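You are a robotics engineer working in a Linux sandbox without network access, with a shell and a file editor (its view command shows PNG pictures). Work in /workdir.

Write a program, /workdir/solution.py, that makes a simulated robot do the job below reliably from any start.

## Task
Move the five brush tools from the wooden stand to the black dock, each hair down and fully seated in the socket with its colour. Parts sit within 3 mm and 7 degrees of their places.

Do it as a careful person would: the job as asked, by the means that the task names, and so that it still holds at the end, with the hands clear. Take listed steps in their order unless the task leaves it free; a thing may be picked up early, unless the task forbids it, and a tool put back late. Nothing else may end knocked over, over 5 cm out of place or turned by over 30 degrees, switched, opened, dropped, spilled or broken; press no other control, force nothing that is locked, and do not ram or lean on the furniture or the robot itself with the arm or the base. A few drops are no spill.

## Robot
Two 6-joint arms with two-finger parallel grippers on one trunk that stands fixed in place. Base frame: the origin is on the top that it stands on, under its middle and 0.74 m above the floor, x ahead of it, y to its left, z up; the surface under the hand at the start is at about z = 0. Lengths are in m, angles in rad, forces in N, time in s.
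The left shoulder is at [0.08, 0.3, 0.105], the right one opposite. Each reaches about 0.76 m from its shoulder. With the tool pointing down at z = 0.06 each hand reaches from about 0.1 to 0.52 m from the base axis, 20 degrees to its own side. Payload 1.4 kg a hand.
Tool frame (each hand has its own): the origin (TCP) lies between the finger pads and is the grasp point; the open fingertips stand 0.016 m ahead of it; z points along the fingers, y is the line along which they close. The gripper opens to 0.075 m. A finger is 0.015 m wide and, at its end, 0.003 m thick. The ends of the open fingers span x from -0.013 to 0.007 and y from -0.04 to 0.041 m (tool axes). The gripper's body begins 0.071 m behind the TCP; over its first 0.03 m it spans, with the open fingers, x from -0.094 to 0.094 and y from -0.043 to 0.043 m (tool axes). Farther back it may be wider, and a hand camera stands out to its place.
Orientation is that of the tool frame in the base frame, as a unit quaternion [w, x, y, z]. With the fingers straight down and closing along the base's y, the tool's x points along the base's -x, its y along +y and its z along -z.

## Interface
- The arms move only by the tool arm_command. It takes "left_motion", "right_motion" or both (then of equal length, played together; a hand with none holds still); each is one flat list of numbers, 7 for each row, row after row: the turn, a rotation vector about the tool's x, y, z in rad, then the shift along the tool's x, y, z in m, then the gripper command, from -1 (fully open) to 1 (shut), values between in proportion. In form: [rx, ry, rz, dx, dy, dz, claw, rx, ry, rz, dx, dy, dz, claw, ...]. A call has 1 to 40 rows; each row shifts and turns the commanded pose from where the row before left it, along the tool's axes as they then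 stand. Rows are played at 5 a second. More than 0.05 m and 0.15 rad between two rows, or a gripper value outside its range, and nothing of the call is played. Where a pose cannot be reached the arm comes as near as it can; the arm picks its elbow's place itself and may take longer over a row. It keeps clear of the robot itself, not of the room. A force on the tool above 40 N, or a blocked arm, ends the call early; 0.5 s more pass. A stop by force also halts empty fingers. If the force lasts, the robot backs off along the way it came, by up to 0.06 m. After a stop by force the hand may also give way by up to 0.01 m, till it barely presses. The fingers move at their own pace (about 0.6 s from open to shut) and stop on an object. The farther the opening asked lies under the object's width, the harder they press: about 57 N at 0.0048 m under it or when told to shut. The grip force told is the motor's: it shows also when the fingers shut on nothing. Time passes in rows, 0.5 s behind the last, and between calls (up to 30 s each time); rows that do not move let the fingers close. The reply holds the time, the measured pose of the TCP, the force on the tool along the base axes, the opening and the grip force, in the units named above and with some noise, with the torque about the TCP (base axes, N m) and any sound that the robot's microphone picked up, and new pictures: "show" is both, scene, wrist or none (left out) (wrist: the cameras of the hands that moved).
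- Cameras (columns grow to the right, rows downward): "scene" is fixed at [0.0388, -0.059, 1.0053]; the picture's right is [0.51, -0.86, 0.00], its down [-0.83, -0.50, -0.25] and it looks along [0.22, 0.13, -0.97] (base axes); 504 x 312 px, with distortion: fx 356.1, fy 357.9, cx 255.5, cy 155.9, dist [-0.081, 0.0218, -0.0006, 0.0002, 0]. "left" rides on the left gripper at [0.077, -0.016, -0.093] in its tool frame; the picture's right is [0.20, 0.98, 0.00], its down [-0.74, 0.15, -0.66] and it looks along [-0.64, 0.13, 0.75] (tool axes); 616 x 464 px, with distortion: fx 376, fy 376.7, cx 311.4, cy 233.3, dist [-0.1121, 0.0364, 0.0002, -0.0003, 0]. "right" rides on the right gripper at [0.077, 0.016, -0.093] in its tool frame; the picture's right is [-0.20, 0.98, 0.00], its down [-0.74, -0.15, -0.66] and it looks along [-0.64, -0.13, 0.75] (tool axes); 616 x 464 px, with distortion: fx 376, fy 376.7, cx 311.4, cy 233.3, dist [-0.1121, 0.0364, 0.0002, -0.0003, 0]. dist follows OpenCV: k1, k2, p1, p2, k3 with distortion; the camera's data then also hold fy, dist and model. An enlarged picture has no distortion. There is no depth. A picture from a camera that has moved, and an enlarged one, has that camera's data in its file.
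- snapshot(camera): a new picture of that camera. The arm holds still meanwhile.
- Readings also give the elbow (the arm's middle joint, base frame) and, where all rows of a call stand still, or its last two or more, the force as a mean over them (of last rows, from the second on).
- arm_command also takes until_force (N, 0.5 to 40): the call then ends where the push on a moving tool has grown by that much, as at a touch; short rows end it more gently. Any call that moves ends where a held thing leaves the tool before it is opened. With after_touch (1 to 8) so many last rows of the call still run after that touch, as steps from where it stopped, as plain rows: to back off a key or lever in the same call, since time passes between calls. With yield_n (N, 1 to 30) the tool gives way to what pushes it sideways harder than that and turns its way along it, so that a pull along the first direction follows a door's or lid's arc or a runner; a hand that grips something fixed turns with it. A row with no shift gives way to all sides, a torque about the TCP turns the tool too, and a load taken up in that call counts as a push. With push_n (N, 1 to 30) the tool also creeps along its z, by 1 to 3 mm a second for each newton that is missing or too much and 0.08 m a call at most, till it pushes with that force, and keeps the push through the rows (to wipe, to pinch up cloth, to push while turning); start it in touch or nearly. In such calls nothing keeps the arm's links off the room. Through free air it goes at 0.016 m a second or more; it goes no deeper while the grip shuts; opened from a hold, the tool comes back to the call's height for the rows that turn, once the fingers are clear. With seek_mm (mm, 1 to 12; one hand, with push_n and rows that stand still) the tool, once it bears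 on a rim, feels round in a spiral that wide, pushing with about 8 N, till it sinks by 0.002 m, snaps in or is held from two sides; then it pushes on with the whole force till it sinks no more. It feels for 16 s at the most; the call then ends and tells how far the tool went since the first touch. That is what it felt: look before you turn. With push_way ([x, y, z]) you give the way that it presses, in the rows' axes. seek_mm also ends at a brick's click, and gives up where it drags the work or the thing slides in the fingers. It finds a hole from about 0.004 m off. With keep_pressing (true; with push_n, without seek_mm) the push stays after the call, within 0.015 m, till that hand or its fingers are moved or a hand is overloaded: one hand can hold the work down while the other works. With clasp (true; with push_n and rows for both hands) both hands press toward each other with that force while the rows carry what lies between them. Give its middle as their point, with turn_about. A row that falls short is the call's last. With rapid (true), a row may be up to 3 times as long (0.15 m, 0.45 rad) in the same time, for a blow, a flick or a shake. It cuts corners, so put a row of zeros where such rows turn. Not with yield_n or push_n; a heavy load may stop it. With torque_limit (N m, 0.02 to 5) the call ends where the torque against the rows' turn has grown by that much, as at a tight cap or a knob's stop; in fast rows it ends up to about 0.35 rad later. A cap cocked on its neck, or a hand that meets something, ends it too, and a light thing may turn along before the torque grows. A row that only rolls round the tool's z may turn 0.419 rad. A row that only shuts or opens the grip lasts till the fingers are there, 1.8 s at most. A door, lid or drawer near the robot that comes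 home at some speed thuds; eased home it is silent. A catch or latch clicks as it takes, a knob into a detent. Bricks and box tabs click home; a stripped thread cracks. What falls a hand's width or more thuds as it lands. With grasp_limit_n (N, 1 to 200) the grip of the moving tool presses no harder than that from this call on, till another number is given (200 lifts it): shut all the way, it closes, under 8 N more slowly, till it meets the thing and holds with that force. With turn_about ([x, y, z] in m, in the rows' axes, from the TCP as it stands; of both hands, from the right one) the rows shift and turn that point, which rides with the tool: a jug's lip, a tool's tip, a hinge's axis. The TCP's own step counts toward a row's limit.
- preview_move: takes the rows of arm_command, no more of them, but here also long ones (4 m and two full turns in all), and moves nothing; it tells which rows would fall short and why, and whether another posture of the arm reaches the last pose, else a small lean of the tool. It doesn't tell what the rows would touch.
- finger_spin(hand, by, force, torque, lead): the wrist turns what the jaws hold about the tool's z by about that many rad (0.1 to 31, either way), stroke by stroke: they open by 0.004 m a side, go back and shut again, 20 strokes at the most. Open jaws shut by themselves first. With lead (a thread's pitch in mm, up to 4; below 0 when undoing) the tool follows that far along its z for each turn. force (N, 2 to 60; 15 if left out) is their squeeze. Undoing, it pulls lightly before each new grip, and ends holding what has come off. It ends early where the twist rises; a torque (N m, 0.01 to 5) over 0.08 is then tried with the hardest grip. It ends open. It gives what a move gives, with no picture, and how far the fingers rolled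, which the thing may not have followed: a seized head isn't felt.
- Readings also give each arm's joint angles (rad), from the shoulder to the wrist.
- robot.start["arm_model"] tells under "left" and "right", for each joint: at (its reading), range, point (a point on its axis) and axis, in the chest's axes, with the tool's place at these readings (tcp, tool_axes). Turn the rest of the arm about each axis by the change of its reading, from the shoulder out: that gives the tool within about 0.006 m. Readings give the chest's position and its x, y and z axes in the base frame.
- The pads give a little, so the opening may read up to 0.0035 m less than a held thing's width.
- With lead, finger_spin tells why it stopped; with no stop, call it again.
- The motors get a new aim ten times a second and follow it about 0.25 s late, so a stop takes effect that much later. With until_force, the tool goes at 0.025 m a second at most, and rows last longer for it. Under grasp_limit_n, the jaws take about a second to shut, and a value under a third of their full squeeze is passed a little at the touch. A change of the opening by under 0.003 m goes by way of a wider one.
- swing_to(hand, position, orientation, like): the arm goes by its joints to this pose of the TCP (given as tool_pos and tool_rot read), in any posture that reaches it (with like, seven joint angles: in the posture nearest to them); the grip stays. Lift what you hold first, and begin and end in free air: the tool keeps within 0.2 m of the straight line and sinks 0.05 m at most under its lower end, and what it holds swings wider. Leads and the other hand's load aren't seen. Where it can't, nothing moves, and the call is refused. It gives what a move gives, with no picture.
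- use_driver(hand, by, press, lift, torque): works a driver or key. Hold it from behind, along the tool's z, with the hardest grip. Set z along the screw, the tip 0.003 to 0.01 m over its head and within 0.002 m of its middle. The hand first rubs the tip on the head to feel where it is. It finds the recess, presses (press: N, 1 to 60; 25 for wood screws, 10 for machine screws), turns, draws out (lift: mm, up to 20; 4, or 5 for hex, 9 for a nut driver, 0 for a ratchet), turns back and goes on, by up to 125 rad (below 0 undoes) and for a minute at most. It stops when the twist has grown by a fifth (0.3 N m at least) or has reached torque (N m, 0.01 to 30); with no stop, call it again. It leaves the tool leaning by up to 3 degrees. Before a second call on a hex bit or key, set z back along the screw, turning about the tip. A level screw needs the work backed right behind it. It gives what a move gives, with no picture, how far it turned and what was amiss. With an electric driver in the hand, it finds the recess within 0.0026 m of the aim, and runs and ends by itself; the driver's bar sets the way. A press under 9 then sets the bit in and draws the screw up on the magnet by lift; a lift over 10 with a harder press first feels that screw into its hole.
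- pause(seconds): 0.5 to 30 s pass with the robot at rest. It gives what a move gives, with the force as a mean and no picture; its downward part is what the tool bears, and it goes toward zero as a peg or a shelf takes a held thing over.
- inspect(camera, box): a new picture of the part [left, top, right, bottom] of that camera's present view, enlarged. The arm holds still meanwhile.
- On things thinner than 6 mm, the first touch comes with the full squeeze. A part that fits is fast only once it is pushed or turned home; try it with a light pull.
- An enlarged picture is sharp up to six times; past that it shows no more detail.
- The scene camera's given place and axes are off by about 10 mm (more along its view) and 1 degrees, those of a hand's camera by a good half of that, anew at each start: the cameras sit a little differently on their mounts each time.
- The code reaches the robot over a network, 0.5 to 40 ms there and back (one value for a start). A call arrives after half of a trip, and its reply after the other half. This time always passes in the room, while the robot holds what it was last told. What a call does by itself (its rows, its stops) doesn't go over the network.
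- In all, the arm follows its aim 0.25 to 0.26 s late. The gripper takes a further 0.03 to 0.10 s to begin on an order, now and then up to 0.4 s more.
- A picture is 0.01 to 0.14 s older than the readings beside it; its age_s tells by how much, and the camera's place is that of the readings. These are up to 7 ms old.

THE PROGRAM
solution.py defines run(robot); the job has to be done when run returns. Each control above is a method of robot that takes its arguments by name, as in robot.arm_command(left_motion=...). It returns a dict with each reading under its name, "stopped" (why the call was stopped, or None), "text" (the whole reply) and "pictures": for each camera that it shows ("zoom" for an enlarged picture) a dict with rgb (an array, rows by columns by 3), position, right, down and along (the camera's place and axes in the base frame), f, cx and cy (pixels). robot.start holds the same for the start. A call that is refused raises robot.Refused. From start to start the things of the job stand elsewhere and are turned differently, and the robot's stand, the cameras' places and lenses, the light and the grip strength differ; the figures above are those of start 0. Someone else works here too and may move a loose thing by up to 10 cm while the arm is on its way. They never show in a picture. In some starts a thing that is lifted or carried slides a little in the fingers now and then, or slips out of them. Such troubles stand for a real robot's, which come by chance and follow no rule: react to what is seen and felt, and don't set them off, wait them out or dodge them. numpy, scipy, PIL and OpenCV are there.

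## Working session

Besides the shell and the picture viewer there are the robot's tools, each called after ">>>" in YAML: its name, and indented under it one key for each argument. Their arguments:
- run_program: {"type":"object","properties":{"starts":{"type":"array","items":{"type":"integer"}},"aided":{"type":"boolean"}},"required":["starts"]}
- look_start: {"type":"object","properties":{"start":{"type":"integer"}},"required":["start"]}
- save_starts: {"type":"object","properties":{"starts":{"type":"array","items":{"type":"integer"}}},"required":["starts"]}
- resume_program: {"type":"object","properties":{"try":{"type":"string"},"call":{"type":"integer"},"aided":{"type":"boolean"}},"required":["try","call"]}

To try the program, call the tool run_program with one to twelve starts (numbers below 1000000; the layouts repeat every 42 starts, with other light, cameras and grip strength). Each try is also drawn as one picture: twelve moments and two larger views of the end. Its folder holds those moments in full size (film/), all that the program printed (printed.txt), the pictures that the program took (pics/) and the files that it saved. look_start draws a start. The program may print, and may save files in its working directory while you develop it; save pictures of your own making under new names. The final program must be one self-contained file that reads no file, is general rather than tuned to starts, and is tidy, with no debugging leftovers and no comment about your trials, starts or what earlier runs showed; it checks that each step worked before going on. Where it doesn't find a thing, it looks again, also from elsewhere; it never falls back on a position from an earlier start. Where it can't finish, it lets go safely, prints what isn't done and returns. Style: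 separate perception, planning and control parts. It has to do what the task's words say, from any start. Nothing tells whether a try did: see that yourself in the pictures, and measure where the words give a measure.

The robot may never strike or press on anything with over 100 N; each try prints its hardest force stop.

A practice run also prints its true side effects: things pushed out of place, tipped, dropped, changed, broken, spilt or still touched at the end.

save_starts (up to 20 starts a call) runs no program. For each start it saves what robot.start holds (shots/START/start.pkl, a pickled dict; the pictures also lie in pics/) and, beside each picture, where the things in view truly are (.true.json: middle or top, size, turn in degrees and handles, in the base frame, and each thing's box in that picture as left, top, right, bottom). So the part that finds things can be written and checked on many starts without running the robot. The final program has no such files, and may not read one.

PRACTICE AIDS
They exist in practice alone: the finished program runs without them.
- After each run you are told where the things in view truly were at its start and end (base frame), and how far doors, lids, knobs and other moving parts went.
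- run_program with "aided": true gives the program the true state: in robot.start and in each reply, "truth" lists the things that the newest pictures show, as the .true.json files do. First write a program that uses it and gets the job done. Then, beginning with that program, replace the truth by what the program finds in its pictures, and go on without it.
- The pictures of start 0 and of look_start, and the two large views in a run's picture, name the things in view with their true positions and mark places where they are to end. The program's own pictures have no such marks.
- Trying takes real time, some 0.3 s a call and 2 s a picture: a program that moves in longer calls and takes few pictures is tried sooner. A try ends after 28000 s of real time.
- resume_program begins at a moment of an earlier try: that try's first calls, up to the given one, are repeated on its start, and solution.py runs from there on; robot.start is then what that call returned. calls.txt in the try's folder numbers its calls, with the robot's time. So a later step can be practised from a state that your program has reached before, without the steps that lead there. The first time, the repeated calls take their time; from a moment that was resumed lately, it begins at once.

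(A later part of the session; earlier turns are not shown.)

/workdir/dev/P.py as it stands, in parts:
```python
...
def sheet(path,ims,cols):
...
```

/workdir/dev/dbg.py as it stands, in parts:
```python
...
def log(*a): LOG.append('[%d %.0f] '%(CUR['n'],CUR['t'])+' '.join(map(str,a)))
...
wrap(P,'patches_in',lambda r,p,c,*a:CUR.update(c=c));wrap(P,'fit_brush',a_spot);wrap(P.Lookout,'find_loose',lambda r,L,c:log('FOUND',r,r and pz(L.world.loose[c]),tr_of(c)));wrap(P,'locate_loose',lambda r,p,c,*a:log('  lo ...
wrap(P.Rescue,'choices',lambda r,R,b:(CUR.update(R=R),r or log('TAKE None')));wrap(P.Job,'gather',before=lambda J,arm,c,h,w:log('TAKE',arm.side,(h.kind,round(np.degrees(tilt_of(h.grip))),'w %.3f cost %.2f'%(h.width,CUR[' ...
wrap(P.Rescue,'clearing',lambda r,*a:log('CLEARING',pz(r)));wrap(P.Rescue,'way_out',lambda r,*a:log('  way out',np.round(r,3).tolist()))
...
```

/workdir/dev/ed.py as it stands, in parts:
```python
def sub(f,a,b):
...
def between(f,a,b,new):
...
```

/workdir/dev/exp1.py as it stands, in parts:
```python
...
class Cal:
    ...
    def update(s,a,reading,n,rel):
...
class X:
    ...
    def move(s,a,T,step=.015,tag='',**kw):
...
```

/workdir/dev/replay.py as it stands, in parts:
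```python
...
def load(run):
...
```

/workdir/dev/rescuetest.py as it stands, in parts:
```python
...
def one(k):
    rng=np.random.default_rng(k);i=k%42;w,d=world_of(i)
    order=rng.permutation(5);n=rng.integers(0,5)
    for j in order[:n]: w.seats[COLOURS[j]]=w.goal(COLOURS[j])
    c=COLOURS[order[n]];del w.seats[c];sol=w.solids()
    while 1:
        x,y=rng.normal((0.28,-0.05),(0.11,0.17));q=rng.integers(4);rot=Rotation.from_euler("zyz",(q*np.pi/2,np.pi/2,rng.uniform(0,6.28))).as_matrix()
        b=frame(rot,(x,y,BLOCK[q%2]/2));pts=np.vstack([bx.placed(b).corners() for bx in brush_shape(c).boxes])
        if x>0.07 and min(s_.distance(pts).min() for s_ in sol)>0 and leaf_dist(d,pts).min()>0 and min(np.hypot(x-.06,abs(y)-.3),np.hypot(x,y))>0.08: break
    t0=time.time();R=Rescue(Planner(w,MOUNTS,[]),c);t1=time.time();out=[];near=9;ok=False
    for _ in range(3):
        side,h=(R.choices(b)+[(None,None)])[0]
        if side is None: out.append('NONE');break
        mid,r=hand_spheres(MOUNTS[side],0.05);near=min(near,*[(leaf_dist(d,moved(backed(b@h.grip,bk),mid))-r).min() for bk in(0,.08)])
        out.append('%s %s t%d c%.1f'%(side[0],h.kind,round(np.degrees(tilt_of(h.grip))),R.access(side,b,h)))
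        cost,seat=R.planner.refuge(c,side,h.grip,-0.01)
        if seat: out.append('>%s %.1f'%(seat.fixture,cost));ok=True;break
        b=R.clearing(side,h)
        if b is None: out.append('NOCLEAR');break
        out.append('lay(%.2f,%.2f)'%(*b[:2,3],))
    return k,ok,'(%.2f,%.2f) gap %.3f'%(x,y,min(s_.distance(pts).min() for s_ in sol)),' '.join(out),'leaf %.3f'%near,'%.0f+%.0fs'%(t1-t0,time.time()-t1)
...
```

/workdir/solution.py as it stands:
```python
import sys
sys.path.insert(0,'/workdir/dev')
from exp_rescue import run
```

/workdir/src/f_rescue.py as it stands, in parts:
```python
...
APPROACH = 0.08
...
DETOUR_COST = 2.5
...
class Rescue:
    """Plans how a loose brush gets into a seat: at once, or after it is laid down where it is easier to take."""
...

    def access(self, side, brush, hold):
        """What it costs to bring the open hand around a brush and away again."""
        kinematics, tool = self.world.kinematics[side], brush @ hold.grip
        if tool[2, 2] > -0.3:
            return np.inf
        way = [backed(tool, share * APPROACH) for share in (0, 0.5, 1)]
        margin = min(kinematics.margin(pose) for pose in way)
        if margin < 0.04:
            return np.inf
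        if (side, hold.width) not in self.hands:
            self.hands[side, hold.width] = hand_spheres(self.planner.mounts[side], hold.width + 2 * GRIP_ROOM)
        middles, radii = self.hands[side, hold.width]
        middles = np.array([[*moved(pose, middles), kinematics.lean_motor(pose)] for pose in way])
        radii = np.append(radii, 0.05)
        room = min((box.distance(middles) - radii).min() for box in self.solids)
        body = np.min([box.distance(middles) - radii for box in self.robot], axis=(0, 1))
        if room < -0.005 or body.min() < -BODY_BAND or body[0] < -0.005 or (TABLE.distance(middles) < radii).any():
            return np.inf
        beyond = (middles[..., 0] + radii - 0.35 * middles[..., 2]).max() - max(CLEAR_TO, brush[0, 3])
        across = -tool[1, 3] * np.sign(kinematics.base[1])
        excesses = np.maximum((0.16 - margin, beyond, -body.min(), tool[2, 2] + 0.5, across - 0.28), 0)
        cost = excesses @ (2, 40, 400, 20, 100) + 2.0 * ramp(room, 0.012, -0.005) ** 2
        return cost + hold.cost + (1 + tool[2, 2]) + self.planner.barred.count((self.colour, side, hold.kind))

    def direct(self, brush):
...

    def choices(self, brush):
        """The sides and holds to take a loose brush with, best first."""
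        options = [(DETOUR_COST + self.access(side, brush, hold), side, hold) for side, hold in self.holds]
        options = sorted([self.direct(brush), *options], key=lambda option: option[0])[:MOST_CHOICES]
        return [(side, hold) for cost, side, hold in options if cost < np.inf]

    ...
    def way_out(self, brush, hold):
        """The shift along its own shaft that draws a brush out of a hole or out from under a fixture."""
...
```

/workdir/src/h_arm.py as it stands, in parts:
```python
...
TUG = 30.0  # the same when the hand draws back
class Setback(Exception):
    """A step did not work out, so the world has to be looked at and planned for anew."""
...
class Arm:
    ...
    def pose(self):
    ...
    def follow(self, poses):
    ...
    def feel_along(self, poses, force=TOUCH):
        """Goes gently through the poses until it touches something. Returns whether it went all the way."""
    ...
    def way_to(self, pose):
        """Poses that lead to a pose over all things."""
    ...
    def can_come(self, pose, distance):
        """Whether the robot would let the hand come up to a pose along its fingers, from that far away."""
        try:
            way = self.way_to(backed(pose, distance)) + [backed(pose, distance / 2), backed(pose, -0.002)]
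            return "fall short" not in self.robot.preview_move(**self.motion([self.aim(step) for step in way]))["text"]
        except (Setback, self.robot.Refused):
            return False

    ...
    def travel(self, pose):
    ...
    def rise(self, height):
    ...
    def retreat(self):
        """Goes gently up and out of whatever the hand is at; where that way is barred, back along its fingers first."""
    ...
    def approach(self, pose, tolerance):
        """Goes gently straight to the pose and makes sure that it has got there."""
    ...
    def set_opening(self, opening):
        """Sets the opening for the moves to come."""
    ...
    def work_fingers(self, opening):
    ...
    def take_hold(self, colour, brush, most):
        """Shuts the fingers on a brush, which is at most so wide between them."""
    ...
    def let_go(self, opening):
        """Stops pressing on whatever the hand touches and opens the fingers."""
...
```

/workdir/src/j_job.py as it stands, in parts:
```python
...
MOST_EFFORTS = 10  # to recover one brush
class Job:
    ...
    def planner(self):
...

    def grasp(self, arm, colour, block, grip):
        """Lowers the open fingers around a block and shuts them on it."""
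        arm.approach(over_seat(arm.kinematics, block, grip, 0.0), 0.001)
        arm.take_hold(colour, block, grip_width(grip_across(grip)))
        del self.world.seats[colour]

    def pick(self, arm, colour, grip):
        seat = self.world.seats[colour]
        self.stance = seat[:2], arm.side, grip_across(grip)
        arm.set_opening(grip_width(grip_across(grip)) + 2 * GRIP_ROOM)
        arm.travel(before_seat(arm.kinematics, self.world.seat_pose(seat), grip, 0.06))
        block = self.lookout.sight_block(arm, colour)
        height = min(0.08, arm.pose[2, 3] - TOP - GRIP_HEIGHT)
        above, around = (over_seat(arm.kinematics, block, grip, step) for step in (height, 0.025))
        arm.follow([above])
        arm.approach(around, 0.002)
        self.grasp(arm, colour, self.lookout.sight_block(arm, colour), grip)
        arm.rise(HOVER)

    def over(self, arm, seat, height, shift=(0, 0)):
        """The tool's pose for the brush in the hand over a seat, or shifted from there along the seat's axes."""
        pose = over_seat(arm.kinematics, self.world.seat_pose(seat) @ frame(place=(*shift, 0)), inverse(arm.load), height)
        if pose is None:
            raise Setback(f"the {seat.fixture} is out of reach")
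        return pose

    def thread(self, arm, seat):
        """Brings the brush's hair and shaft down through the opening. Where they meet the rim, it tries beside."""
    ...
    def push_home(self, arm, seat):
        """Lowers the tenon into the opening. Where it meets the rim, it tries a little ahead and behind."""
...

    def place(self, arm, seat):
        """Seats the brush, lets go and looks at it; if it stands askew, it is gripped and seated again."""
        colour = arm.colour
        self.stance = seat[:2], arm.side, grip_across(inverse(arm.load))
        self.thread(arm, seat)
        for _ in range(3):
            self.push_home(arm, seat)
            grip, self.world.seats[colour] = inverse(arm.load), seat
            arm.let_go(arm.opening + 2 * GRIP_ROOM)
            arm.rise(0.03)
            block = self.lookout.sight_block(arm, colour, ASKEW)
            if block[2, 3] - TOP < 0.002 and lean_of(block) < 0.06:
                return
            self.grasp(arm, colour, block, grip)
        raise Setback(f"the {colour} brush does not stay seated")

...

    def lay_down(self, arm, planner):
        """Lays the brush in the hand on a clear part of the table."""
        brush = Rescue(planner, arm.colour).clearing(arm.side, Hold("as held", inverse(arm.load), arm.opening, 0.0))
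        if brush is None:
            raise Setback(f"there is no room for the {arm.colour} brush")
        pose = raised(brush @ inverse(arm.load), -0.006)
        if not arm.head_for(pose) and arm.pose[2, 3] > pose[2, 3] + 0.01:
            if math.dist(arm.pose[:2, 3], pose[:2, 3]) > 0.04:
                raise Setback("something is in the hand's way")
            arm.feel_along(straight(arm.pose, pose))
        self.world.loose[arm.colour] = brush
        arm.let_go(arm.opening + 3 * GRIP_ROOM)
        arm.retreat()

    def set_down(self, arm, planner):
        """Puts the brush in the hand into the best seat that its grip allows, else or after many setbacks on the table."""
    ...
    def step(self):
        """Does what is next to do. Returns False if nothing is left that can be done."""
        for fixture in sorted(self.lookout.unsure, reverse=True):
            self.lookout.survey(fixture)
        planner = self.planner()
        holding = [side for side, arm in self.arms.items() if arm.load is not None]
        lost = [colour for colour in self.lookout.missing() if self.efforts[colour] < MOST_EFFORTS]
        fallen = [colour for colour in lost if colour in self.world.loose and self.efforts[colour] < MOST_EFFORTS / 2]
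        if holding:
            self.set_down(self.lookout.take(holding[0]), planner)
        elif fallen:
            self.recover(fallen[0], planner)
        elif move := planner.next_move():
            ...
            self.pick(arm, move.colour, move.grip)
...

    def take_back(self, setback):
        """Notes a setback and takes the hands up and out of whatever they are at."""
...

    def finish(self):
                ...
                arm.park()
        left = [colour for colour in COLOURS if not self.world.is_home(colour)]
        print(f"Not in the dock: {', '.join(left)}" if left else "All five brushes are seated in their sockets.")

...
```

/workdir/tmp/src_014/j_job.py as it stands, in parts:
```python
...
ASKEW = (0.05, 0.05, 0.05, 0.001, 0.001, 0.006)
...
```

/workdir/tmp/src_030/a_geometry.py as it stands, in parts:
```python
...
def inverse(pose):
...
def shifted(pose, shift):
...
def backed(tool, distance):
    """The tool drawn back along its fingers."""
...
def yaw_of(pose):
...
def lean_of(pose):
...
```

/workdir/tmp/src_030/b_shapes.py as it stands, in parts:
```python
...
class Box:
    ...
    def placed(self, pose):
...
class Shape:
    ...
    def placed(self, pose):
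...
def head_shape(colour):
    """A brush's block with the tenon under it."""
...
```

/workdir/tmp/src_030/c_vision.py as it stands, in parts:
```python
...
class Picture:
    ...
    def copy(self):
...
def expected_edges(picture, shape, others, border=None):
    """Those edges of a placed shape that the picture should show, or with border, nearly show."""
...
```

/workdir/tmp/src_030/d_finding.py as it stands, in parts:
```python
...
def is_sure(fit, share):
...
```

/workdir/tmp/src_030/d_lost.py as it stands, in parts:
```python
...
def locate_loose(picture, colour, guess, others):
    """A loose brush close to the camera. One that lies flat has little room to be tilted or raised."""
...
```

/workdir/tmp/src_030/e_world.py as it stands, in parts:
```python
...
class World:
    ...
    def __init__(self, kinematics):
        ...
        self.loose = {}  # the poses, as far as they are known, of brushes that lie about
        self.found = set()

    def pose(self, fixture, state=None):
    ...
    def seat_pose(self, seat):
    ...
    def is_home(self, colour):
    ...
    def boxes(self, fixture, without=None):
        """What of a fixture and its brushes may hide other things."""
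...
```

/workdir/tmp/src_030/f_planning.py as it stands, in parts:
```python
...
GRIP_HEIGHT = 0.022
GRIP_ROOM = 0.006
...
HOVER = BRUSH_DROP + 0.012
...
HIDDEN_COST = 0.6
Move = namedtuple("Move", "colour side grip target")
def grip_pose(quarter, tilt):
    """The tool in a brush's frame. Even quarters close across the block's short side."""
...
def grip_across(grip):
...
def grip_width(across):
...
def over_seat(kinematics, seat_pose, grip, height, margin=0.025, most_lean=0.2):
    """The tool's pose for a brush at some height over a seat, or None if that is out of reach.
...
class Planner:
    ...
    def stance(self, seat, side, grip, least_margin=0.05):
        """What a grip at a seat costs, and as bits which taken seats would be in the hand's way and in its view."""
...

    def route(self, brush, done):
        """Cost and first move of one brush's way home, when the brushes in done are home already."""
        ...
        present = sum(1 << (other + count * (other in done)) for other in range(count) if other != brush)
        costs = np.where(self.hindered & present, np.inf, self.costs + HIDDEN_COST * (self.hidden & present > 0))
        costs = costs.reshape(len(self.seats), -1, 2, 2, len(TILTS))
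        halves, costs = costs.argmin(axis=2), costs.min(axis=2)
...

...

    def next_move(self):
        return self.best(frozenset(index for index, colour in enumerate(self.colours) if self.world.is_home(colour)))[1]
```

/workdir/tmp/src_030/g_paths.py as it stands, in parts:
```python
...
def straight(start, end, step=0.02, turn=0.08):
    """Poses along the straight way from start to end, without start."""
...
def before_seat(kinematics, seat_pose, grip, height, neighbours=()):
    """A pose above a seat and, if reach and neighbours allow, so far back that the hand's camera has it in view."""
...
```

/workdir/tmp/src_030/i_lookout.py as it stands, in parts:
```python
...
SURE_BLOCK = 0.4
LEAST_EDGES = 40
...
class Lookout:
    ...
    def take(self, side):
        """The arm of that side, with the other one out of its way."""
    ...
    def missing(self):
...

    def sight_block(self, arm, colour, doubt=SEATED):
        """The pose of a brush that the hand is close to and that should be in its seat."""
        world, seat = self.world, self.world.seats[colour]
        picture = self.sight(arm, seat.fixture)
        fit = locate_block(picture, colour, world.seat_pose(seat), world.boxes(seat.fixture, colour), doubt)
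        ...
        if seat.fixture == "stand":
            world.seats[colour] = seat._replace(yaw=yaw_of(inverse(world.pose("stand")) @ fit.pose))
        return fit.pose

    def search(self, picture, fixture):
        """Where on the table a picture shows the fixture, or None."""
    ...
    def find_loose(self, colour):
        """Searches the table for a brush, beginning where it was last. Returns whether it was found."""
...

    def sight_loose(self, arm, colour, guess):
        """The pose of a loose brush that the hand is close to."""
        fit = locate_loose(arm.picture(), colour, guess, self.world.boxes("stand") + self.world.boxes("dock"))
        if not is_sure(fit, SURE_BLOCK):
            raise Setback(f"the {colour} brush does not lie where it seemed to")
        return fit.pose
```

```bash
cd /workdir/dev && export OMP_NUM_THREADS=1 OPENBLAS_NUM_THREADS=1 && cat > /tmp/e.py <<'EOF'
from ed import *
sub('f_rescue.py','''    def choices(self, brush):
        """The sides and holds to take a loose brush with, best first."""
        options = [(DETOUR_COST + self.access''','''    def choices(self, brush, effort):
        """The sides and holds to take a loose brush with, best first. Laying it down costs more with every effort."""
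        options = [(effort * DETOUR_COST + self.access''')
sub('f_rescue.py','''        return cost + hold.cost + (1 + tool[2, 2]) + self.planner.barred.count((self.colour, side, hold.kind))
''','''        return cost + hold.cost + (1 + tool[2, 2]) + 1.5 * self.planner.barred.count(self.stance(side, hold))
''')
sub('f_rescue.py','''    def access(self''','''    def stance(self, side, hold):
        """What the holds that would fail in the same way have in common."""
        return self.colour, side, hold.kind, *np.round(hold.grip[:3, 2])

    def access(self''')
sub('h_arm.py','''            way = self.way_to(backed(pose, distance)) + [backed(pose, distance / 2), backed(pose, -0.002)]
''','''            way = self.way_to(backed(pose, distance)) + [backed(pose, step) for step in np.linspace(distance / 2, -0.002, 7)]
''')
between('i_lookout.py','    def sight_loose(',None,'''    def sight_loose(self, arm, colour, guess):
        """The pose of a loose brush that the hand is close to; None if its head is hidden from here."""
        picture, others = arm.picture(), self.world.boxes("stand") + self.world.boxes("dock")
        if len(expected_edges(picture, head_shape(colour).placed(guess), others).points) < LEAST_EDGES / 2:
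            return None
        fit = locate_loose(picture, colour, guess, others)
        if not is_sure(fit, SURE_BLOCK):
            raise Setback(f"the {colour} brush does not lie where it seemed to")
        return fit.pose
''')
sub('i_lookout.py','''    def sight_block(self, arm, colour, doubt=SEATED):
        """The pose of a brush that the hand is close to and that should be in its seat."""
        world, seat = self.world, self.world.seats[colour]
''','''    def sight_block(self, arm, colour):
        """The pose of a brush that the hand is close to and that should be in its seat."""
        world, seat = self.world, self.world.seats[colour]
        doubt = ASKEW if colour in world.unproven else SEATED
''')
sub('i_lookout.py','''            world.seats[colour] = seat._replace(yaw=yaw_of(inverse(world.pose("stand")) @ fit.pose))
''','''            world.seats[colour] = seat._replace(yaw=yaw_of(inverse(world.pose("stand")) @ fit.pose))
        if fit.pose[2, 3] - TOP < 0.002 and lean_of(fit.pose) < 0.06:
            world.unproven.discard(colour)
''')
sub('e_world.py','''        self.found = set()
''','''        self.unproven = set()  # brushes that no close look has shown to be fully seated since they were gripped
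        self.found = set()
''')
between('j_job.py','    def grasp(','    def over(','''    def grasp(self, arm, colour, block, grip):
        """Lowers the open fingers around a block and shuts them on it."""
        arm.approach(over_seat(arm.kinematics, block, grip, 0.0), 0.001)
        self.world.unproven.add(colour)
        arm.take_hold(colour, block, grip_width(grip_across(grip)))
        del self.world.seats[colour]

    def come_to(self, arm, colour, grip):
        """Brings the open hand close over a brush in its seat. Returns the brush's pose as seen from there."""
        seat = self.world.seats[colour]
        self.stance = seat[:2], arm.side, grip_across(grip)
        arm.set_opening(grip_width(grip_across(grip)) + 2 * GRIP_ROOM)
        arm.travel(before_seat(arm.kinematics, self.world.seat_pose(seat), grip, 0.06))
        block = self.lookout.sight_block(arm, colour)
        height = min(0.08, arm.pose[2, 3] - TOP - GRIP_HEIGHT)
        above, around = (over_seat(arm.kinematics, block, grip, step) for step in (height, 0.025))
        arm.follow([above])
        arm.approach(around, 0.002)
        return self.lookout.sight_block(arm, colour)

''')
between('j_job.py','    def place(','    def lay_down(','''    def leave_seated(self, arm, seat):
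        """Pushes the brush home, lets go and looks at it; if it stands askew, it is gripped and seated again."""
        colour = arm.colour
        for _ in range(3):
            self.push_home(arm, seat)
            grip, self.world.seats[colour] = inverse(arm.load), seat
            arm.let_go(arm.opening + 2 * GRIP_ROOM)
            arm.rise(0.03)
            block = self.lookout.sight_block(arm, colour)
            if colour not in self.world.unproven:
                return
            self.grasp(arm, colour, block, grip)
        raise Setback(f"the {colour} brush does not stay seated")

    def place(self, arm, seat):
        self.stance = seat[:2], arm.side, grip_across(inverse(arm.load))
        self.thread(arm, seat)
        self.leave_seated(arm, seat)

    def carry(self, move):
        self.checked, arm = False, self.lookout.take(move.side)
        self.grasp(arm, move.colour, self.come_to(arm, move.colour, move.grip), move.grip)
        arm.rise(HOVER)
        self.place(arm, move.target)

    def prove(self, colour, planner):
        """Looks closely at a brush that has got into its socket unseen, and seats it anew if it needs that."""
        self.efforts[colour] += 3
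        if move := planner.visit(colour):
            arm = self.lookout.take(move.side)
            block = self.come_to(arm, colour, move.grip)
            if colour in self.world.unproven:
                self.grasp(arm, colour, block, move.grip)
                self.leave_seated(arm, move.target)

    def gather(self, arm, colour, hold, way_out):
        """Picks up a brush that lies about. If its head is hidden, the fingers are given more room."""
        brush, seen = self.world.loose[colour], False
        arm.travel(backed(brush @ hold.grip, APPROACH))
        for distance in (0.035, 0.0):
            sighted = self.lookout.sight_loose(arm, colour, brush)
            if sighted is not None:
                brush, seen = sighted, True
            arm.set_opening(hold.width + (2 if seen else 4) * GRIP_ROOM)
            arm.approach(backed(brush @ hold.grip, distance), 0.0015)
        arm.take_hold(colour, brush, hold.width)
        del self.world.loose[colour]
        if not arm.feel_along(straight(arm.pose, shifted(arm.pose, way_out)), TUG):
            raise Setback(f"the {colour} brush is caught on something")
        arm.retreat()

    def recover(self, colour, planner):
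        """Searches for a brush that is in no seat and picks it up, if a hand can get at it."""
        self.efforts[colour] += 1
        self.world.unproven.add(colour)
        if self.lookout.find_loose(colour):
            rescue, brush = Rescue(planner, colour), self.world.loose[colour]
            for side, hold in rescue.choices(brush, self.efforts[colour]):
                arm = self.lookout.take(side)
                arm.work_fingers(hold.width + 3 * GRIP_ROOM)
                if arm.can_come(brush @ hold.grip, APPROACH):
                    self.checked, self.stance = False, rescue.stance(side, hold)
                    self.gather(arm, colour, hold, rescue.way_out(brush, hold))
                    return
        self.efforts[colour] += MOST_EFFORTS / 2

''')
between('j_job.py','        lost = [colour','    def take_back(','''        hopeful = [colour for colour in COLOURS if self.efforts[colour] < MOST_EFFORTS]
        lost = [colour for colour in hopeful if colour in self.lookout.missing()]
        fallen = [colour for colour in lost if colour in self.world.loose and self.efforts[colour] < MOST_EFFORTS / 2]
        doubtful = [colour for colour in hopeful if colour in self.world.unproven and self.world.is_home(colour)]
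        if holding:
            self.set_down(self.lookout.take(holding[0]), planner)
        elif fallen:
            self.recover(fallen[0], planner)
        elif move := planner.next_move():
            self.carry(move)
        elif not self.checked:
            self.checked = True
            self.lookout.unsure.update(("dock", "stand") if self.lookout.missing() else ("dock",))
        elif lost:
            self.recover(lost[0], planner)
        elif doubtful:
            self.prove(doubtful[0], planner)
        else:
            return False
        return True

''')
sub('j_job.py','''        left = [colour for colour in COLOURS if not self.world.is_home(colour)]
        print(f"Not in the dock: {', '.join(left)}" if left''','''        left = [colour for colour in COLOURS if colour in self.world.unproven or not self.world.is_home(colour)]
        print(f"Not seated in the dock: {', '.join(left)}" if left''')
sub('f_planning.py','''    def next_move(self):''','''    def visit(self, colour):
        """The move that grips a brush in its seat and leaves it there, or None."""
        brush = self.colours.index(colour)
        present = (1 << len(self.colours)) - 1 - (1 << brush)
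        costs = self.costs_among(present)[brush]
        side, quarter, tilt = self.grips[costs.argmin()]
        seat = self.seats[brush]
        return Move(colour, side, grip_pose(quarter, tilt), seat) if costs.min() < np.inf else None

    def next_move(self):''')
sub('f_planning.py','''        costs = np.where(self.hindered & present, np.inf, self.costs + HIDDEN_COST * (self.hidden & present > 0))
        costs = costs.reshape(len''','''        costs = self.costs_among(present).reshape(len''')
sub('f_planning.py','''    def route(self''','''    def costs_among(self, present):
        """The costs of all grips at all seats, with brushes in the seats that the bits of present tell."""
        return np.where(self.hindered & present, np.inf, self.costs + HIDDEN_COST * (self.hidden & present > 0))

    def route(self''')
EOF
python - < /tmp/e.py; sed -i 's/R.choices(b)/R.choices(b,_+1)/' rescuetest.py; sed -i "s/wrap(P.Rescue,'choices',lambda r,R,b:/wrap(P.Rescue,'choices',lambda r,R,b,e:/" dbg.py; sed -n 100,160p ../src/f_planning.py; python rescuetest.py 0 50 | grep -v True
```

```text
        return cost + 0.5 * self.barred.count((seat[:2], side, across)), hindered, hidden

    def refuge(self, colour, side, grip, least_margin):
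        """The cost of the best free seat for a brush that is held with this grip, and that seat or None."""
        options, present = [(np.inf, None)], (1 << len(self.colours)) - 1
        for seat, turn in itertools.product(self.seats[len(self.colours):], (0, math.pi)) if can_seat(grip) else ():
            seat = seat._replace(yaw=seat.yaw + turn)
            cost, hindered, hidden = self.stance(seat, side, grip, least_margin)
            if not hindered & present:
                detour = (seat[:2] != self.world.goal(colour)[:2]) + 0.3 * (seat.fixture == "dock")
                options.append((cost + detour + HIDDEN_COST * bool(hidden & present), seat))
        return min(options, key=lambda option: option[0])

    def costs_among(self, present):
        """The costs of all grips at all seats, with brushes in the seats that the bits of present tell."""
        return np.where(self.hindered & present, np.inf, self.costs + HIDDEN_COST * (self.hidden & present > 0))

    def route(self, brush, done):
        """Cost and first move of one brush's way home, when the brushes in done are home already."""
        count = len(self.colours)
        present = sum(1 << (other + count * (other in done)) for other in range(count) if other != brush)
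        costs = self.costs_among(present).reshape(len(self.seats), -1, 2, 2, len(TILTS))
        halves, costs = costs.argmin(axis=2), costs.min(axis=2)
        both = (costs[:, None] + costs[None]).reshape(len(self.seats), len(self.seats), -1)
        steps = 1 + both.min(axis=2)
        goal = count + self.goals[brush].index
        rest = np.where(np.arange(len(self.seats)) == goal, 0.0, np.inf)
        for _ in range(2):
            rest[count:] = np.minimum(rest, (steps + rest).min(axis=1))[count:]
        target = (steps[brush] + rest).argmin()
        arm, across, tilt = np.unravel_index(both[brush, target].argmin(), costs.shape[1:])
        quarter, last = (2 * halves[seat, arm, across, tilt] + across for seat in (brush, target))
        seat = self.seats[target]
        move = Move(self.colours[brush], self.grips[arm * 4 * len(TILTS)][0], grip_pose(quarter, TILTS[tilt]),
                    seat._replace(yaw=wrapped(seat.yaw + (last - quarter) * math.pi / 2)))
        return steps[brush, target] + rest[target], move

    def best(self, done):
        """Cost and first move of the best order for the rest. Leaving a brush out costs much."""
        if done not in self.known:
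            options = [(20.0 * (len(self.colours) - len(done)), None)]
            for brush in set(range(len(self.colours))) - done:
                cost, move = self.route(brush, done)
                if cost < np.inf:
                    options.append((cost + self.best(done | {brush})[0], move))
            self.known[done] = min(options, key=lambda option: option[0])
        return self.known[done]

    def visit(self, colour):
        """The move that grips a brush in its seat and leaves it there, or None."""
        brush = self.colours.index(colour)
        present = (1 << len(self.colours)) - 1 - (1 << brush)
        costs = self.costs_among(present)[brush]
        side, quarter, tilt = self.grips[costs.argmin()]
        seat = self.seats[brush]
        return Move(colour, side, grip_pose(quarter, tilt), seat) if costs.min() < np.inf else None

    def next_move(self):
        return self.best(frozenset(index for index, colour in enumerate(self.colours) if self.world.is_home(colour)))[1]
50 50
```

```bash
cd /workdir/dev && cat > exp_moved.py <<'EOF'
"""Practice only: the full job, with the belief about the stand shifted once, as if someone had moved it."""
import dbg,P
from P import *
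carry=P.Job.carry;N=[0]
def shifting(job,move):
    w=job.world;N[0]+=1;rng=np.random.default_rng(int(abs(w.state[27])*1e6))
    if N[0]==1: N.append(rng.integers(1,5))
    if N[0]==N[1]:
        for _ in range(20):
            a=rng.uniform(0,6.28);old=w.state.copy();w.state[24:27]+=np.r_[rng.uniform(0.01,0.1)*np.array([np.cos(a),np.sin(a)]),rng.normal()*0.15]
            m=job.planner().next_move()
            if m and w.seats[m.colour].fixture=='stand': dbg.log('PRACTICE SHIFT',(w.state-old)[24:27].round(3).tolist());move=m;break
            w.state=old
    carry(job,move)
P.Job.carry=shifting
run=dbg.run
EOF
printf "import sys\nsys.path.insert(0,'/workdir/dev')\nfrom exp_moved import run\n" > ../solution.py; cp -r ../src ../tmp/src_035
```

```text
(no output)
```

>>> run_program:
  starts: [1,11,20,27,3,9,14,23]
  aided: true

```text
start 1: the program ran to its end; ended at 326 s after 154 calls; force stops 0; side effects: none; picture: runs/035_start1/film.png
truly, at the start (base frame, m): yellow brush tool middle [0.28, 0.104, 0.071], turned -45.0 degrees; blue brush tool middle [0.235, -0.018, 0.071], turned -130.0 degrees; red brush tool middle [0.292, 0.03, 0.071], turned 0.0 degrees; white brush tool middle [0.223, 0.056, 0.071], turned -100.0 degrees; green brush tool middle [0.305, -0.044, 0.071], turned -20.0 degrees; leaflet middle [0.553, -0.2, 0.133], turned -86.0 degrees; drying stand middle [0.261, 0.024, 0.041], turned -80.0 degrees
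truly, at the end (base frame, m): yellow brush tool middle [0.275, -0.232, 0.071], turned -90.0 degrees; blue brush tool middle [0.275, -0.348, 0.071], turned 89.0 degrees; red brush tool middle [0.275, -0.174, 0.071], turned 90.0 degrees; white brush tool middle [0.275, -0.406, 0.071], turned 90.0 degrees; green brush tool middle [0.275, -0.29, 0.071], turned -90.0 degrees; leaflet middle [0.553, -0.2, 0.133], turned -86.0 degrees
Trying again: the dock is not to be found
All five brushes are seated in their sockets.
real 268 s setbacks 1

start 11: the program ran to its end; ended at 241 s after 134 calls; force stops 0; side effects: none; picture: runs/035_start11/film.png
truly, at the start (base frame, m): yellow brush tool middle [0.273, 0.201, 0.071], turned -45.0 degrees; blue brush tool middle [0.23, 0.079, 0.071], turned -130.0 degrees; red brush tool middle [0.286, 0.128, 0.071], turned 0.0 degrees; white brush tool middle [0.216, 0.153, 0.071], turned -100.0 degrees; green brush tool middle [0.3, 0.054, 0.071], turned -20.0 degrees; leaflet middle [0.584, -0.23, 0.133], turned -89.0 degrees; drying stand middle [0.255, 0.122, 0.041], turned -80.0 degrees
truly, at the end (base frame, m): yellow brush tool middle [0.275, -0.182, 0.071], turned -90.0 degrees; blue brush tool middle [0.275, -0.298, 0.071], turned 90.0 degrees; red brush tool middle [0.275, -0.124, 0.071], turned -90.0 degrees; white brush tool middle [0.275, -0.356, 0.071], turned 91.0 degrees; green brush tool middle [0.275, -0.24, 0.071], turned -90.0 degrees; drying stand middle [0.255, 0.122, 0.041], turned -80.0 degrees
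Trying again: the stand is not where it was
All five brushes are seated in their sockets.
real 207 s setbacks 1

start 20: the program ran to its end; ended at 279 s after 160 calls; force stops 0; side effects: none; picture: runs/035_start20/film.png
truly, at the start (base frame, m): yellow brush tool middle [0.369, 0.222, 0.071], turned -37.0 degrees; blue brush tool middle [0.342, 0.096, 0.071], turned -122.0 degrees; red brush tool middle [0.392, 0.151, 0.071], turned 8.0 degrees; white brush tool middle [0.319, 0.167, 0.071], turned -92.0 degrees; green brush tool middle [0.414, 0.079, 0.071], turned -12.0 degrees; drying stand middle [0.361, 0.141, 0.041], turned -72.0 degrees; leaflet middle [0.613, -0.084, 0.133], turned -85.0 degrees
truly, at the end (base frame, m): yellow brush tool middle [0.325, -0.132, 0.071], turned -90.0 degrees; blue brush tool middle [0.325, -0.248, 0.071], turned -90.0 degrees; red brush tool middle [0.325, -0.074, 0.071], turned -90.0 degrees; white brush tool middle [0.325, -0.306, 0.071], turned -90.0 degrees; green brush tool middle [0.325, -0.19, 0.071], turned -89.0 degrees; drying stand middle [0.361, 0.141, 0.041], turned -72.0 degrees
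Trying again: the stand is not where it was
All five brushes are seated in their sockets.
real 261 s setbacks 1

start 27: the program ran to its end; ended at 236 s after 133 calls; force stops 0; side effects: none; picture: runs/035_start27/film.png
truly, at the start (base frame, m): yellow brush tool middle [0.365, 0.209, 0.071], turned -26.0 degrees; blue brush tool middle [0.364, 0.08, 0.071], turned -111.0 degrees; red brush tool middle [0.402, 0.144, 0.071], turned 19.0 degrees; white brush tool middle [0.328, 0.145, 0.071], turned -81.0 degrees; green brush tool middle [0.438, 0.078, 0.071], turned -1.0 degrees; drying stand middle [0.374, 0.128, 0.041], turned -61.0 degrees; leaflet middle [0.658, -0.08, 0.133], turned -85.0 degrees
truly, at the end (base frame, m): yellow brush tool middle [0.325, -0.132, 0.071], turned -90.0 degrees; blue brush tool middle [0.325, -0.248, 0.071], turned -90.0 degrees; red brush tool middle [0.325, -0.074, 0.071], turned -91.0 degrees; white brush tool middle [0.325, -0.306, 0.071], turned -90.0 degrees; green brush tool middle [0.325, -0.19, 0.071], turned -90.0 degrees; drying stand middle [0.374, 0.128, 0.041], turned -61.0 degrees
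All five brushes are seated in their sockets.
real 214 s setbacks 0

start 3: the program ran to its end; ended at 321 s after 170 calls; force stops 0; side effects: none; picture: runs/035_start3/film.png
truly, at the start (base frame, m): yellow brush tool middle [0.438, 0.208, 0.071], turned -70.0 degrees; blue brush tool middle [0.347, 0.116, 0.071], turned -155.0 degrees; red brush tool middle [0.418, 0.135, 0.071], turned -25.0 degrees; white brush tool middle [0.366, 0.188, 0.071], turned -125.0 degrees; green brush tool middle [0.399, 0.063, 0.071], turned -45.0 degrees; drying stand middle [0.387, 0.144, 0.041], turned -105.0 degrees; leaflet middle [0.623, -0.047, 0.133], turned -97.0 degrees
truly, at the end (base frame, m): yellow brush tool middle [0.325, -0.132, 0.071], turned -90.0 degrees; blue brush tool middle [0.325, -0.248, 0.071], turned -90.0 degrees; red brush tool middle [0.325, -0.074, 0.071], turned -89.0 degrees; white brush tool middle [0.325, -0.306, 0.071], turned -90.0 degrees; green brush tool middle [0.325, -0.19, 0.071], turned -89.0 degrees; drying stand middle [0.387, 0.144, 0.041], turned -105.0 degrees
Trying again: the stand is not where it was
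All five brushes are seated in their sockets.
real 293 s setbacks 1

start 9: the program ran to its end; ended at 256 s after 131 calls; force stops 0; side effects: none; picture: runs/035_start9/film.png
truly, at the start (base frame, m): yellow brush tool middle [0.369, 0.14, 0.071], turned -75.0 degrees; blue brush tool middle [0.27, 0.057, 0.071], turned -160.0 degrees; red brush tool middle [0.343, 0.07, 0.071], turned -30.0 degrees; white brush tool middle [0.296, 0.127, 0.071], turned -130.0 degrees; green brush tool middle [0.317, 0.0, 0.071], turned -50.0 degrees; leaflet middle [0.565, -0.203, 0.133], turned -86.0 degrees; drying stand middle [0.313, 0.081, 0.041], turned -110.0 degrees
truly, at the end (base frame, m): yellow brush tool middle [0.325, -0.232, 0.071], turned -90.0 degrees; blue brush tool middle [0.325, -0.348, 0.071], turned 90.0 degrees; red brush tool middle [0.325, -0.174, 0.071], turned -90.0 degrees; white brush tool middle [0.325, -0.406, 0.071], turned 90.0 degrees; green brush tool middle [0.325, -0.29, 0.071], turned 90.0 degrees; drying stand middle [0.313, 0.081, 0.041], turned -110.0 degrees
Trying again: the stand is not where it was
All five brushes are seated in their sockets.
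real 241 s setbacks 1

start 14: the program ran to its end; ended at 444 s after 232 calls; force stops 0; side effects: none; picture: runs/035_start14/film.png
truly, at the start (base frame, m): yellow brush tool middle [0.363, 0.249, 0.071], turned -77.0 degrees; blue brush tool middle [0.261, 0.169, 0.071], turned -162.0 degrees; red brush tool middle [0.335, 0.18, 0.071], turned -32.0 degrees; white brush tool middle [0.289, 0.238, 0.071], turned -132.0 degrees; green brush tool middle [0.307, 0.11, 0.071], turned -52.0 degrees; drying stand middle [0.305, 0.192, 0.041], turned -112.0 degrees; leaflet middle [0.573, -0.062, 0.133], turned -80.0 degrees
truly, at the end (base frame, m): yellow brush tool middle [0.325, -0.132, 0.071], turned -90.0 degrees; blue brush tool middle [0.325, -0.248, 0.071], turned 90.0 degrees; red brush tool middle [0.325, -0.074, 0.071], turned -90.0 degrees; white brush tool middle [0.325, -0.306, 0.071], turned 90.0 degrees; green brush tool middle [0.325, -0.19, 0.071], turned -90.0 degrees; drying stand middle [0.305, 0.192, 0.041], turned -112.0 degrees
Trying again: the stand is not where it was
Trying again: the red brush has slipped out of the fingers
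Trying again: the red brush has slipped out of the fingers
All five brushes are seated in their sockets.
real 378 s setbacks 3

start 23: the program ran to its end; ended at 240 s after 120 calls; force stops 0; side effects: none; picture: runs/035_start23/film.png
truly, at the start (base frame, m): yellow brush tool middle [0.254, 0.146, 0.071], turned -25.0 degrees; blue brush tool middle [0.254, 0.017, 0.071], turned -110.0 degrees; red brush tool middle [0.291, 0.081, 0.071], turned 20.0 degrees; white brush tool middle [0.217, 0.082, 0.071], turned -80.0 degrees; green brush tool middle [0.328, 0.016, 0.071], turned 0.0 degrees; leaflet middle [0.659, -0.18, 0.133], turned -76.0 degrees; drying stand middle [0.263, 0.065, 0.041], turned -60.0 degrees
truly, at the end (base frame, m): yellow brush tool middle [0.325, -0.232, 0.071], turned -90.0 degrees; blue brush tool middle [0.325, -0.348, 0.071], turned 90.0 degrees; red brush tool middle [0.325, -0.174, 0.071], turned 90.0 degrees; white brush tool middle [0.325, -0.406, 0.071], turned 90.0 degrees; green brush tool middle [0.325, -0.29, 0.071], turned 90.0 degrees; drying stand middle [0.263, 0.065, 0.041], turned -60.0 degrees
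Trying again: the stand is not where it was
All five brushes are seated in their sockets.
real 229 s setbacks 1
```

```bash
cd /workdir && grep -v "play\|mount" runs/035_start1/dbg.txt | head -75 | cut -c1-150; grep -h "SHIFT" runs/035*/dbg.txt
```

```text
[0 0] SURVEY stand
[0 0] LOOK_AT left 0
[3 7]   table 0.68 [0.262, 0.022] -80
[3 7] LOOK_AT left 0
[5 11]   table 0.63 [0.259, 0.019] -80
[5 11]   fixture 0.75 131 [ 1.4  2.1 -0.3  8.2  6.4 -7.9]
[5 11]   blocks {'yellow': (0, 34), 'red': (1, 81), 'green': (2, 61), 'white': (3, 160), 'blue': (4, 132)}
[5 11]   fixture 0.86 265 [ -1.1  -2.   -0.7 -11.4  -1.2   4.9]
[5 11]   blocks {'yellow': (0, 35), 'red': (1, 79), 'green': (2, 60), 'white': (3, 160), 'blue': (4, 128)}
[5 11]   fixture 0.86 265 [ 0.   0.  -0.  -0.1 -0.1  0.2]
[5 11]   blocks {'yellow': (0, 35), 'red': (1, 79), 'green': (2, 59), 'white': (3, 160), 'blue': (4, 128)}
[5 11]   fixture 0.86 267 [ 0. -0.  0. -0. -0.  0.]
[5 11] SURVEY dock
[5 11] LOOK_AT right 0
[8 22]   table 0.27 [0.442, -0.182] -90
[8 22] LOOK_AT right 0
[10 25]   table 0.26 [0.457, -0.188] -90
[10 25]   fixture 0.27 86 [ -0.    1.5   0.8 -15.2 -19.9  37.3]
[10 25]   labels None
[10 25] LOOK_AT right 1
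[13 38]   table 0.41 [0.289, -0.278] -94
[13 38]   fixture 0.90 69 [ 2.3  3.   1.1 -1.8 -2.8  2.1]
[13 38]   labels None
[13 38] LOOK_AT right 2
[15 43]   table 0.70 [0.277, -0.281] -96
[15 43]   fixture 0.99 282 [ 0.5  2.9  2.4  1.9 -2.1 -1.2]
[15 43]   labels ['red', 'yellow', 'green', 'blue', 'white']
[15 43]   blocks {}
[15 43]   fixture 0.99 282 [ 0.  0.  0.  0. -0.  0.]
[15 43]   blocks {}
[15 43]   fixture 0.99 282 [ 0.  0.  0. -0. -0.  0.]
[15 43]   blocks {}
[15 43]   fixture 0.99 282 [-0. -0. -0.  0.  0. -0.]
[15 43] MOVE ('yellow', 'right', 1, 20, 'dock', 1)
[15 43] MOVE ('yellow', 'right', 1, 20, 'dock', 1)
[15 43] PRACTICE SHIFT [0.021, -0.011, 0.139]
[15 43] CARRY
[15 43] COME_TO yellow
[16 51] SIGHT_BLOCK yellow
[16 51] SIGHT stand
[17 51]   fixture 0.94 246 [ -0.1   0.5 -10.4 -15.  -19.3   0.8]
[17 51]   block yellow 0.94 42 [-0.   0.   0.9 -0.   0.1 -0.1]
[19 55]   settled [ 0.3 -0.6 -0.7] 0.2
[19 55] SIGHT_BLOCK yellow
[19 55] SIGHT stand
[20 55]   fixture 0.95 258 [-0.  -0.2 -0.   0.9  0.8  2. ]
[20 55]   block yellow 0.99 73 [-0.   0.  -0.7  0.   0.3 -0.1]
[20 55] GRASP yellow
[23 58]   settled [ 0.5  0.8 -0.5] 0.2
[25 62] PLACE
[25 62] THREAD
[26 65] SIGHT dock
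[27 65]   held [ 0.1  0.2  0.2 -0.2 -0.1 -0.2] lean 0.4 [([0.219, -0.235, 0.152], 0)]
[27 65]   fixture 1.00 341 [-0.2 -0.2  0.3 -1.5  0.7 -0.7]
[29 67]   settled [ 0.1 -0.3  0.7] 0.2
[30 70] LEAVE_SEATED
[30 70] PUSH_HOME
[30 70] SIGHT dock
[31 70]   held [-0.1 -0.3  0.   0.9  0.  -0.9] lean 0.2 [([0.275, -0.227, 0.087], 0)]
[31 70]   fixture 0.99 342 [ 0.  -0.  -0.2  3.3  1.3  0.7]
[32 71]   settled [-0.5  0.3 -0.2] 0.2
[36 76] SIGHT_BLOCK yellow
[36 76] SIGHT dock
[37 76]   fixture 0.96 358 [-0.   0.2  0.1 -0.5 -0.5 -0.2]
[37 76]   block yellow 1.00 71 [-0.6  0.1  0.2  0.3  0.6 -0.3]
[37 76] MOVE ('red', 'right', 0, 20, 'dock', 0)
[37 76] CARRY
[37 76] COME_TO red
[38 81] SIGHT_BLOCK red
[38 81] SIGHT stand
[39 81]   fixture 0.96 323 [-0.5 -0.  -0.4 -0.4 -1.7 -0.4]
[39 81]   block red 1.00 47 [ 0.   0.   0.8  0.1  0.  -0.1]
[42 85]   settled [ 0.1  0.1 -0.4] 0.2
[42 85] SIGHT_BLOCK red
[42 85] SIGHT stand
[15 43] PRACTICE SHIFT [0.021, -0.011, 0.139]
[39 62] PRACTICE SHIFT [-0.012, -0.052, 0.196]
[34 60] PRACTICE SHIFT [-0.077, 0.054, 0.165]
[108 165] PRACTICE SHIFT [-0.008, 0.01, -0.058]
[31 63] PRACTICE SHIFT [-0.008, 0.071, 0.07]
[11 34] PRACTICE SHIFT [0.018, 0.014, 0.004]
[10 24] PRACTICE SHIFT [-0.033, 0.011, -0.048]
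[31 53] PRACTICE SHIFT [0.068, 0.072, -0.235]
```

```bash
cd /workdir && grep -v "play\|mount" runs/035_start1/dbg.txt | grep -B45 -A22 "not to be found" | cut -c1-170 | head -90; cd dev; python - <<'EOF'
from P import *
R=pickle.load(open('/workdir/runs/035_start1/rec.pkl','rb'))
print([i for i,r in enumerate(R) if r[0]=='snapshot'][-12:])
ims=[R[n][2]['pictures'][R[n][1]['camera']]['rgb'][:,:,::-1] for n in (8,10,13)]
L=[i for i,r in enumerate(R) if r[0]=='snapshot'][-8:]
ims+=[R[n][2]['pictures'][R[n][1]['camera']]['rgb'][:,:,::-1] for n in L[:6]]
sheet('/workdir/tmp/v.png',[cv2.resize(i,None,fx=.7,fy=.7,interpolation=cv2.INTER_AREA) for i in ims],3)
EOF
```

```text
[105 176] CARRY
[105 176] COME_TO blue
[106 186] SIGHT_BLOCK blue
[106 186] SIGHT stand
[107 186]   fixture 0.89 200 [-0.1 -0.1  0.   0.   0.8 -1.5]
[107 186]   block blue 1.00 46 [-0.  -0.   1.5  0.   0.1 -0. ]
[110 190]   settled [ 0.8 -0.7  0. ] 0.1
[110 190] SIGHT_BLOCK blue
[110 190] SIGHT stand
[111 190]   fixture 0.97 265 [-0.   0.   0.1 -0.1 -1.   1. ]
[111 190]   block blue 1.00 71 [ 0.   0.   0.4  0.1  0.1 -0.1]
[111 190] GRASP blue
[113 193]   settled [ 0.3 -0.2  0.1] 0.4
[115 196] PLACE
[115 196] THREAD
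[116 202] SIGHT dock
[117 202]   held [-0.1  0.5 -0.5  0.1 -0.1 -1.3] lean 1.6 [([0.275, -0.335, 0.152], 2)]
[117 202]   fixture 0.80 86 [-0.1  0.1 -0.1  0.8 -0.8  0.2]
[118 205]   settled [1.  0.5 1.1] 0.5
[119 208] LEAVE_SEATED
[119 208] PUSH_HOME
[119 208] SIGHT dock
[120 208]   held [-0.   0.9 -0.2 -0.9  0.   1.7] lean 0.9 [([0.278, -0.348, 0.088], 0)]
[120 208]   fixture 0.80 115 [ 0.  -0.1  0.   0.3 -0.1 -0.3]
[122 211]   settled [-0.4 -0.1 -0.5] 0.3
[126 216] SIGHT_BLOCK blue
[126 216] SIGHT dock
[127 216]   fixture 0.76 176 [-0.1  0.   0.1 -0.1 -0.   0.1]
[127 216]   block blue 0.91 52 [ 0.9  0.1 -0.3 -0.1 -0.1 -0.1]
[127 216] MOVE None
[127 216] SURVEY dock
[127 216] LOOK_AT right 0
[129 223]   table 0.16 [0.271, -0.293] -90
[129 223] LOOK_AT left 0
[132 231]   table 0.00 [0.0, 0.0] 0
[132 231] LOOK_AT right 0
[135 241]   table 0.00 [0.0, 0.0] 0
[135 241] LOOK_AT left 1
[138 254]   table 0.00 [0.0, 0.0] 0
[138 254] LOOK_AT right 1
[142 272]   table 0.00 [0.0, 0.0] 0
[142 272] LOOK_AT left 2
[146 287]   table 0.00 [0.0, 0.0] 0
[146 287] LOOK_AT right 2
[149 299]   table 0.00 [0.469, -0.14] -104
[149 299] SETBACK in survey : the dock is not to be found
[149 299] TAKE_BACK
[149 299] SURVEY dock
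[149 299] LOOK_AT right 0
[153 311]   table 0.55 [0.28, -0.293] -90
[153 311]   fixture 0.84 350 [-0.5  0.9  0.4  0.7 -4.6 -2.2]
[153 311]   blocks {'red': (0, 0), 'yellow': (1, 0), 'green': (2, 0), 'blue': (3, 0), 'white': (4, 0)}
[153 311]   fixture 0.83 348 [-0.  0.  0.  0. -0. -0.]
[153 311]   blocks {'red': (0, 0), 'yellow': (1, 0), 'green': (2, 0), 'blue': (3, 0), 'white': (4, 0)}
[153 311]   fixture 0.83 348 [ 0.  0.  0.  0.  0. -0.]
[153 311]   blocks {'red': (0, 0), 'yellow': (1, 0), 'green': (2, 0), 'blue': (3, 0), 'white': (4, 0)}
[153 311]   fixture 0.84 350 [ 0. -0.  0.  0.  0. -0.]
[153 311] MOVE None
[153 311] FINISH
[111, 117, 120, 127, 129, 132, 135, 138, 142, 146, 149, 153]
```

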